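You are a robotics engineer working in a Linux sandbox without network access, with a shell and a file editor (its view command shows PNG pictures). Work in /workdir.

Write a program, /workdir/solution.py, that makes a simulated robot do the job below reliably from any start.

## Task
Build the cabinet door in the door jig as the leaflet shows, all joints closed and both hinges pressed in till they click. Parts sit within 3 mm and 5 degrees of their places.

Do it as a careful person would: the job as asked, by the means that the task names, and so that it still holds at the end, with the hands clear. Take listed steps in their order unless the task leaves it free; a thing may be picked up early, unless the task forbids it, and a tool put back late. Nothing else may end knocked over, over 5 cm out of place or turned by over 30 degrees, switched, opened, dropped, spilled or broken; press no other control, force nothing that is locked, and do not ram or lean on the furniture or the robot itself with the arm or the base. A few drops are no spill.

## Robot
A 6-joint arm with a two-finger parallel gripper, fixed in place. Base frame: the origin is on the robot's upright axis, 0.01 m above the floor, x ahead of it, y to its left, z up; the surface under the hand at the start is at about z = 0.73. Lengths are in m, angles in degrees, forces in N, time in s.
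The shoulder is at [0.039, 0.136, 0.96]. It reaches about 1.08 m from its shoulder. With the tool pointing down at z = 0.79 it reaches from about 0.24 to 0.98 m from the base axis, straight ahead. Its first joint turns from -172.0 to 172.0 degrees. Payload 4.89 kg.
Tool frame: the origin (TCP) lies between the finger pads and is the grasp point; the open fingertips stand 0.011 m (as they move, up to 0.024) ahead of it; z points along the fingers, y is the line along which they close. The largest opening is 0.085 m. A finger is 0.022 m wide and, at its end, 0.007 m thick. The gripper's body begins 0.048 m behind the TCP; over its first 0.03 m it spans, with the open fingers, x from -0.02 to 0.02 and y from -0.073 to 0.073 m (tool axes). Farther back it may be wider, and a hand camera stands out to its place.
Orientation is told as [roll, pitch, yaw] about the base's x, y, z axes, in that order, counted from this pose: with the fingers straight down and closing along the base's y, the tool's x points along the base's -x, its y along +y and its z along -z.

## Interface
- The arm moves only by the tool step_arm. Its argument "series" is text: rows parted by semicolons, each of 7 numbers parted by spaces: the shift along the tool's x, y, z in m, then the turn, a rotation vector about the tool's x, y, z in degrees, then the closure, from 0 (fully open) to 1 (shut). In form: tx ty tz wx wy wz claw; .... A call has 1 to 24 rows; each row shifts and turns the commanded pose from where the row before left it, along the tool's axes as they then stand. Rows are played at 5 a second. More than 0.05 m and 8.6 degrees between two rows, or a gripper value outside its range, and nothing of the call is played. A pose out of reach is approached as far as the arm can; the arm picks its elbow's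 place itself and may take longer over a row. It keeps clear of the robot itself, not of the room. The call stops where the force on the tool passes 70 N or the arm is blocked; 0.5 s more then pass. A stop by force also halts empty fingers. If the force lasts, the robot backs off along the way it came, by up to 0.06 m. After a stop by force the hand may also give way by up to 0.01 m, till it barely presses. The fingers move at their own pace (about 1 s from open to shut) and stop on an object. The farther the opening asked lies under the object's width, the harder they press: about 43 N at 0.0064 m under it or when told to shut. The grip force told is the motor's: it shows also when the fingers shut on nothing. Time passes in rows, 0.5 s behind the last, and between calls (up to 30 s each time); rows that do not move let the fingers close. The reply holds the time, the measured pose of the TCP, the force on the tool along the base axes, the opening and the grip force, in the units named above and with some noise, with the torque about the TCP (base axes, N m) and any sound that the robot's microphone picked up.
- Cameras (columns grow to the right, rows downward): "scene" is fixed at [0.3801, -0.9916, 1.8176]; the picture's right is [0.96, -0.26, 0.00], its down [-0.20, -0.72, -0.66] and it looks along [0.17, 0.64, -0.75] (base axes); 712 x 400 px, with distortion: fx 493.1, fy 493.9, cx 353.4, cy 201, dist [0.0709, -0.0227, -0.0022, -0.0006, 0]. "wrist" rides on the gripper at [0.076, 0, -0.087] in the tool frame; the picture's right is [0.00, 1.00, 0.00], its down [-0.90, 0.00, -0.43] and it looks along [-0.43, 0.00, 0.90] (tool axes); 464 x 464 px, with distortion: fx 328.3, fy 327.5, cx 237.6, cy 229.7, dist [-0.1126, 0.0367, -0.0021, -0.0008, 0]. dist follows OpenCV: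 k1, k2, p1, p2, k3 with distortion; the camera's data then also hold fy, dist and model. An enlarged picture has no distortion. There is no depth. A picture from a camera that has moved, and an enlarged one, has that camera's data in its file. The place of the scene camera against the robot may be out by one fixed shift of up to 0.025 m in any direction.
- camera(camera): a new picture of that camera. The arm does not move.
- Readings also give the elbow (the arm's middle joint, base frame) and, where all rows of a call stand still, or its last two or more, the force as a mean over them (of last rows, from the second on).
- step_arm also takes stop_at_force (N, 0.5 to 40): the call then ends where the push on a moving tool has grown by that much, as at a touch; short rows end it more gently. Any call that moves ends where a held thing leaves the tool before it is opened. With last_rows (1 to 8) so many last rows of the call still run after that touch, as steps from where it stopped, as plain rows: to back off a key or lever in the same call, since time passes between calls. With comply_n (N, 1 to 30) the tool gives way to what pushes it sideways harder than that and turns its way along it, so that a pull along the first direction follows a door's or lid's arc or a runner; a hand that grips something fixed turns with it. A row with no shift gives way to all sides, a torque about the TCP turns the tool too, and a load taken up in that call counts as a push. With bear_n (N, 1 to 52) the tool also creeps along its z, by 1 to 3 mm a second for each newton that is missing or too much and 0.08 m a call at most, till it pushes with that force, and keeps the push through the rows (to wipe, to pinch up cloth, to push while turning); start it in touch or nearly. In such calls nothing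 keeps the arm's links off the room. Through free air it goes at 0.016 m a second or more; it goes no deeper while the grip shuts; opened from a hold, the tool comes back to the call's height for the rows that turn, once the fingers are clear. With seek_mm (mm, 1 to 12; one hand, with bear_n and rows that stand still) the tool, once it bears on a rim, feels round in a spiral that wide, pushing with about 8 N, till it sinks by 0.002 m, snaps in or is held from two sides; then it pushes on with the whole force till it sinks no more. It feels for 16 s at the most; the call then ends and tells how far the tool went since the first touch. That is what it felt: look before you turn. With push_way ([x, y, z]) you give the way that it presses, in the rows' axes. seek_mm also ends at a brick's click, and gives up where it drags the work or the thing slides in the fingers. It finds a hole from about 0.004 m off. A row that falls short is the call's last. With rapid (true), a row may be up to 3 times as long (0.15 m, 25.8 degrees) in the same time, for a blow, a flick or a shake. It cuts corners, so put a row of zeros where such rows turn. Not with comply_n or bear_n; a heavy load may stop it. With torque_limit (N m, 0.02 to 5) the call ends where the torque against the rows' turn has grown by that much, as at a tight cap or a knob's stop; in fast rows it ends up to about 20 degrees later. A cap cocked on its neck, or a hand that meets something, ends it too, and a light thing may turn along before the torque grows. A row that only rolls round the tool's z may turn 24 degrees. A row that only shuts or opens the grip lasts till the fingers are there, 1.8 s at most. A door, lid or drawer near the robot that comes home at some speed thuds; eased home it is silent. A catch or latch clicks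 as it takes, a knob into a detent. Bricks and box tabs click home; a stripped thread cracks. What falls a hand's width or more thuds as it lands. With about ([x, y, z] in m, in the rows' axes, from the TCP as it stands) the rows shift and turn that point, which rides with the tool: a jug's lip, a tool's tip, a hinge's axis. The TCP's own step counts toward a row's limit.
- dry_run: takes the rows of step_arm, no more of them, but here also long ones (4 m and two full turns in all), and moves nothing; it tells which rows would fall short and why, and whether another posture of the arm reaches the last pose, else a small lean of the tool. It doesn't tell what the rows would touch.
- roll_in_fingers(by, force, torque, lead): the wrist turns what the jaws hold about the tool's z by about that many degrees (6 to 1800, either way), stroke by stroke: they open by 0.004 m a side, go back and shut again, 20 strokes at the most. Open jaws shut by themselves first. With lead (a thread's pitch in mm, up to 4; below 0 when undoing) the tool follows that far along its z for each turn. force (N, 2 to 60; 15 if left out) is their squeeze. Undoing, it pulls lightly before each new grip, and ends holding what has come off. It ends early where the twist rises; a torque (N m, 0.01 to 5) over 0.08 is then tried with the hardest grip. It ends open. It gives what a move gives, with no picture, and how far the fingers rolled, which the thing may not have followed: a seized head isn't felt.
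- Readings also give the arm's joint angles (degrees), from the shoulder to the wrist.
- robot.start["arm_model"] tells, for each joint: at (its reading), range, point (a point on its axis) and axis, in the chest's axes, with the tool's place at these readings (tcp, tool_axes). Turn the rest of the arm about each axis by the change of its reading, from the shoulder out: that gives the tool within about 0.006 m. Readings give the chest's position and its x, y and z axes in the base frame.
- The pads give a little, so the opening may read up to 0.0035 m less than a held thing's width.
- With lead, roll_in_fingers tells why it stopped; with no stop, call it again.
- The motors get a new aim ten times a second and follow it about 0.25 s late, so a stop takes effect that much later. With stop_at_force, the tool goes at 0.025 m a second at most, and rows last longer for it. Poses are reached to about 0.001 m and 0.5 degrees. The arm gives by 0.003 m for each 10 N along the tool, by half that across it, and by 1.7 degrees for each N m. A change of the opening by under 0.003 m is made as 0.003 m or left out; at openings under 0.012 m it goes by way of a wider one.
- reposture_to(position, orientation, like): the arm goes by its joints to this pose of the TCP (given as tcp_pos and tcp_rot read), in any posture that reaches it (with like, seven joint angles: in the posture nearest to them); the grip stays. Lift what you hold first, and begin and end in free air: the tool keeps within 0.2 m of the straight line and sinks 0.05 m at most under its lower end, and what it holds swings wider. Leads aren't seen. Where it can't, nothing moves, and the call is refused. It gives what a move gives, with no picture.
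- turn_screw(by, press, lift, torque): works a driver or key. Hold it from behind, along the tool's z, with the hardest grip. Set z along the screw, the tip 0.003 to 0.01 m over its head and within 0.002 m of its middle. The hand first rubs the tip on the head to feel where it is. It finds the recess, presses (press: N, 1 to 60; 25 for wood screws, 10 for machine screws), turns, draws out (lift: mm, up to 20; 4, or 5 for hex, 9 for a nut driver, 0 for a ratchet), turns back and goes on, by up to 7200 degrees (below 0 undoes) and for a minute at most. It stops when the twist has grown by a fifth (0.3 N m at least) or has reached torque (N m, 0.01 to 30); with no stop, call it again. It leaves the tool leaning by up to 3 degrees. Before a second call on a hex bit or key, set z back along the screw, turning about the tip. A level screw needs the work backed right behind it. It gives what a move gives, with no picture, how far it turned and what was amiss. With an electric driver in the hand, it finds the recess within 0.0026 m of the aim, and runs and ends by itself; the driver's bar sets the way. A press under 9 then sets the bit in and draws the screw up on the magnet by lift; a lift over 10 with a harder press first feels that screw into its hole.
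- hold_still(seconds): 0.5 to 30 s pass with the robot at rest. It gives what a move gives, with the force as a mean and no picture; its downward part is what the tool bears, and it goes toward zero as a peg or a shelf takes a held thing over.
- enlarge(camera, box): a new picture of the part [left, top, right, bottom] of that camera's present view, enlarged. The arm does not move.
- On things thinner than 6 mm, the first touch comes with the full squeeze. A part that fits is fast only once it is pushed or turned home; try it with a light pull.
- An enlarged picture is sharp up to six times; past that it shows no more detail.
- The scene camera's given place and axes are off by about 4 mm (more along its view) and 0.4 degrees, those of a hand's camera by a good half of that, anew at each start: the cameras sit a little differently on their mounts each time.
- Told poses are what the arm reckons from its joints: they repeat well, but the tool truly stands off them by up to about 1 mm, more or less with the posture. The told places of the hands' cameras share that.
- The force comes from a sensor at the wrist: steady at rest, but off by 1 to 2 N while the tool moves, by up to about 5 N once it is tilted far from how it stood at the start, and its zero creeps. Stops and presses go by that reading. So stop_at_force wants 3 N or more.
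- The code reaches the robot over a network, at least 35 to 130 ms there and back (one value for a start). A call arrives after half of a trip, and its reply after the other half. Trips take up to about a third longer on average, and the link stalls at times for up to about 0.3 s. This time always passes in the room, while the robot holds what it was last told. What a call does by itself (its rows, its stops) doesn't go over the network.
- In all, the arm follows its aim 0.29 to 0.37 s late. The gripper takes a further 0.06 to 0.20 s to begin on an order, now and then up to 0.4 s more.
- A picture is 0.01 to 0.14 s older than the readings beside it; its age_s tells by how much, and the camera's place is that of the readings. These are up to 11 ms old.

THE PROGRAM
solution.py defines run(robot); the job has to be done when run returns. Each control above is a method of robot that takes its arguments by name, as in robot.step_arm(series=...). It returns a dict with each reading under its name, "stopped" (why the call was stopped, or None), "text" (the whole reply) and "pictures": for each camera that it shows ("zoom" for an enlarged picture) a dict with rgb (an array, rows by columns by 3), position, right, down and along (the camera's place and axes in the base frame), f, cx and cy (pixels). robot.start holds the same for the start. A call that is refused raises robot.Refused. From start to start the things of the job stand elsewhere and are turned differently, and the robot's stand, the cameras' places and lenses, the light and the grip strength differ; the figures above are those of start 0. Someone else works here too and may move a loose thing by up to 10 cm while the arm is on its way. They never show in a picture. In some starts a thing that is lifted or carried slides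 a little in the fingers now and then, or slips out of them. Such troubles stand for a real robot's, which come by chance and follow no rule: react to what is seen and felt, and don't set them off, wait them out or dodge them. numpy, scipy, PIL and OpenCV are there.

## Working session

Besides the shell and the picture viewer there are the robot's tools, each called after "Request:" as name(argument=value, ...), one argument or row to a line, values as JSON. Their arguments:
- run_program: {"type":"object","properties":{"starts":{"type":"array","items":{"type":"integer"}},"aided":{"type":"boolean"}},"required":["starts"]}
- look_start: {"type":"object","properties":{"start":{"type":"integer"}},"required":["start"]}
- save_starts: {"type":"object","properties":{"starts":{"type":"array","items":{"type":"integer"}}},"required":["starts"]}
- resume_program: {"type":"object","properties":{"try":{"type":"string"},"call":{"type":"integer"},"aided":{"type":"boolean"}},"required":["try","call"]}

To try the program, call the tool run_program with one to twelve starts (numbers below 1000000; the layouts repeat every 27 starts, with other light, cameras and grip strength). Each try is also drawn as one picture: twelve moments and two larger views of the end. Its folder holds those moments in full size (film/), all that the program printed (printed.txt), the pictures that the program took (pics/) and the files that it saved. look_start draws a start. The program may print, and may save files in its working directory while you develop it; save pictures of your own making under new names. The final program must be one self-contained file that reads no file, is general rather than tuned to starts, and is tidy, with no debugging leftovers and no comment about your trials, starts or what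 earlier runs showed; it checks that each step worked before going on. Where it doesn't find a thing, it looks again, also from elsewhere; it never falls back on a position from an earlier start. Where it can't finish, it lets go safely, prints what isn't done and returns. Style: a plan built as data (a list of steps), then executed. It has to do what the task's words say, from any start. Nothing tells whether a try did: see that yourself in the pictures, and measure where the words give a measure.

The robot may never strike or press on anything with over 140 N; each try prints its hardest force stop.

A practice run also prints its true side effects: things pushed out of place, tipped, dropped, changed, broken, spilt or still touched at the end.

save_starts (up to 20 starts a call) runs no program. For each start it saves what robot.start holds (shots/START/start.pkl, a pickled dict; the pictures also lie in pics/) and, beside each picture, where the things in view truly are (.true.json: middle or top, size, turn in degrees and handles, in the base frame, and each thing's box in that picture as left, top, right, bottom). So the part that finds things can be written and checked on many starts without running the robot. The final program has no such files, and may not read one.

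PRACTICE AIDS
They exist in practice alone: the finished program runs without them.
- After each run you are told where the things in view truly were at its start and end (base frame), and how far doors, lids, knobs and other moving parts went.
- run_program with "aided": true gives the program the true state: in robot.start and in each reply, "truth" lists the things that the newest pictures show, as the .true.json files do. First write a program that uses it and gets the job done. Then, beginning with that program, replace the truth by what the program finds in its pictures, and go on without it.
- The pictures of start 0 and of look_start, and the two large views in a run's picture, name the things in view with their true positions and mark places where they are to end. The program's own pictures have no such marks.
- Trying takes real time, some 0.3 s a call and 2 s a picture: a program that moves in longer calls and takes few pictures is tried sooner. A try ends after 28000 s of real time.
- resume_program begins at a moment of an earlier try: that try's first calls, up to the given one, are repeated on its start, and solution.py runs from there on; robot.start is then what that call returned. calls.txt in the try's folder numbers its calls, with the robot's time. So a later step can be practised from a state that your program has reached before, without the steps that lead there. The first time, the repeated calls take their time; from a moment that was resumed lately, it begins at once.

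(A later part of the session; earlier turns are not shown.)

View /workdir/runs/065_start1038/film.png

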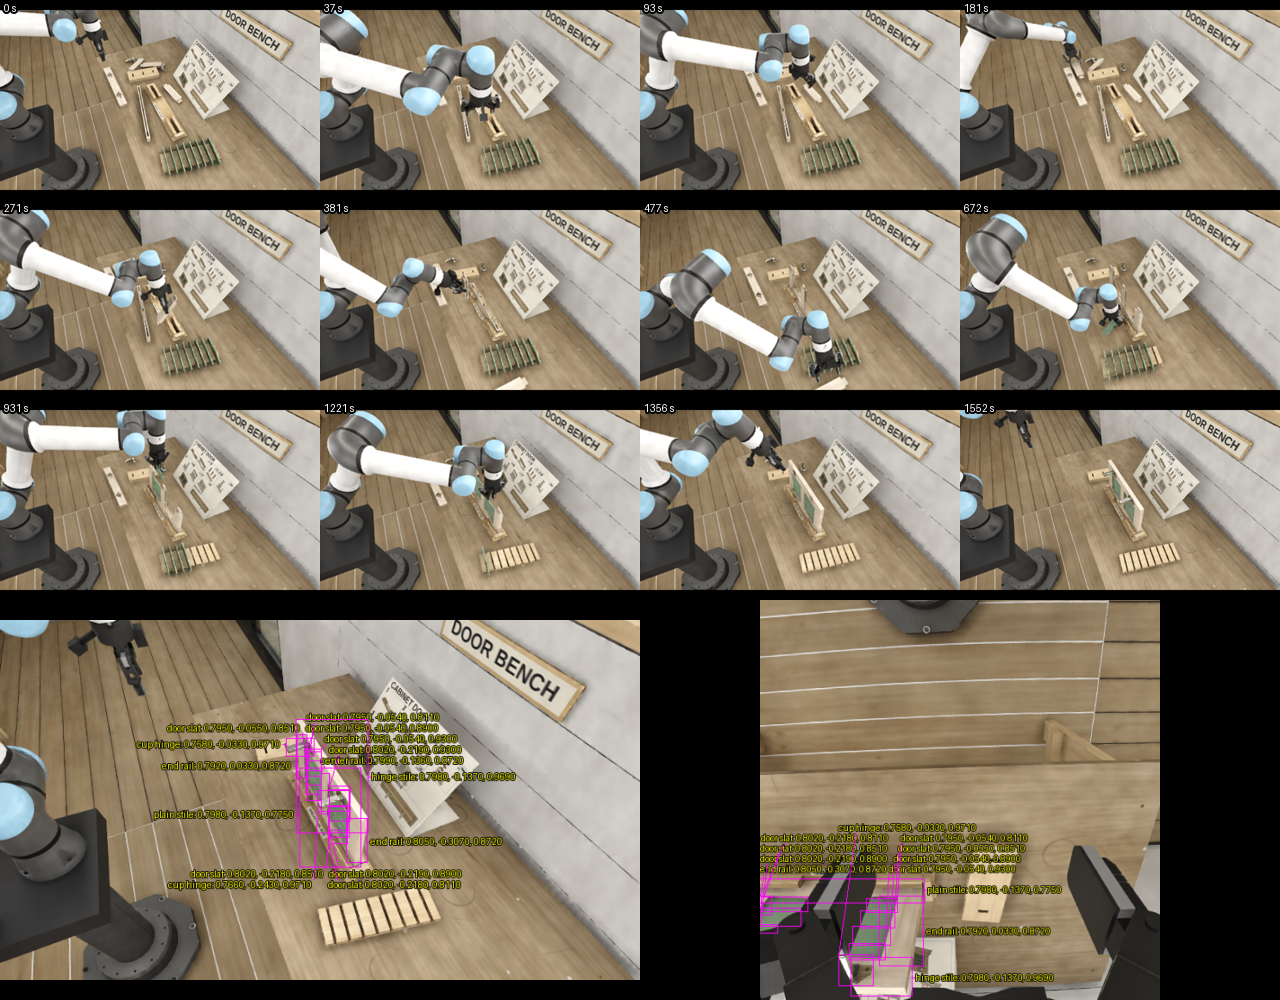

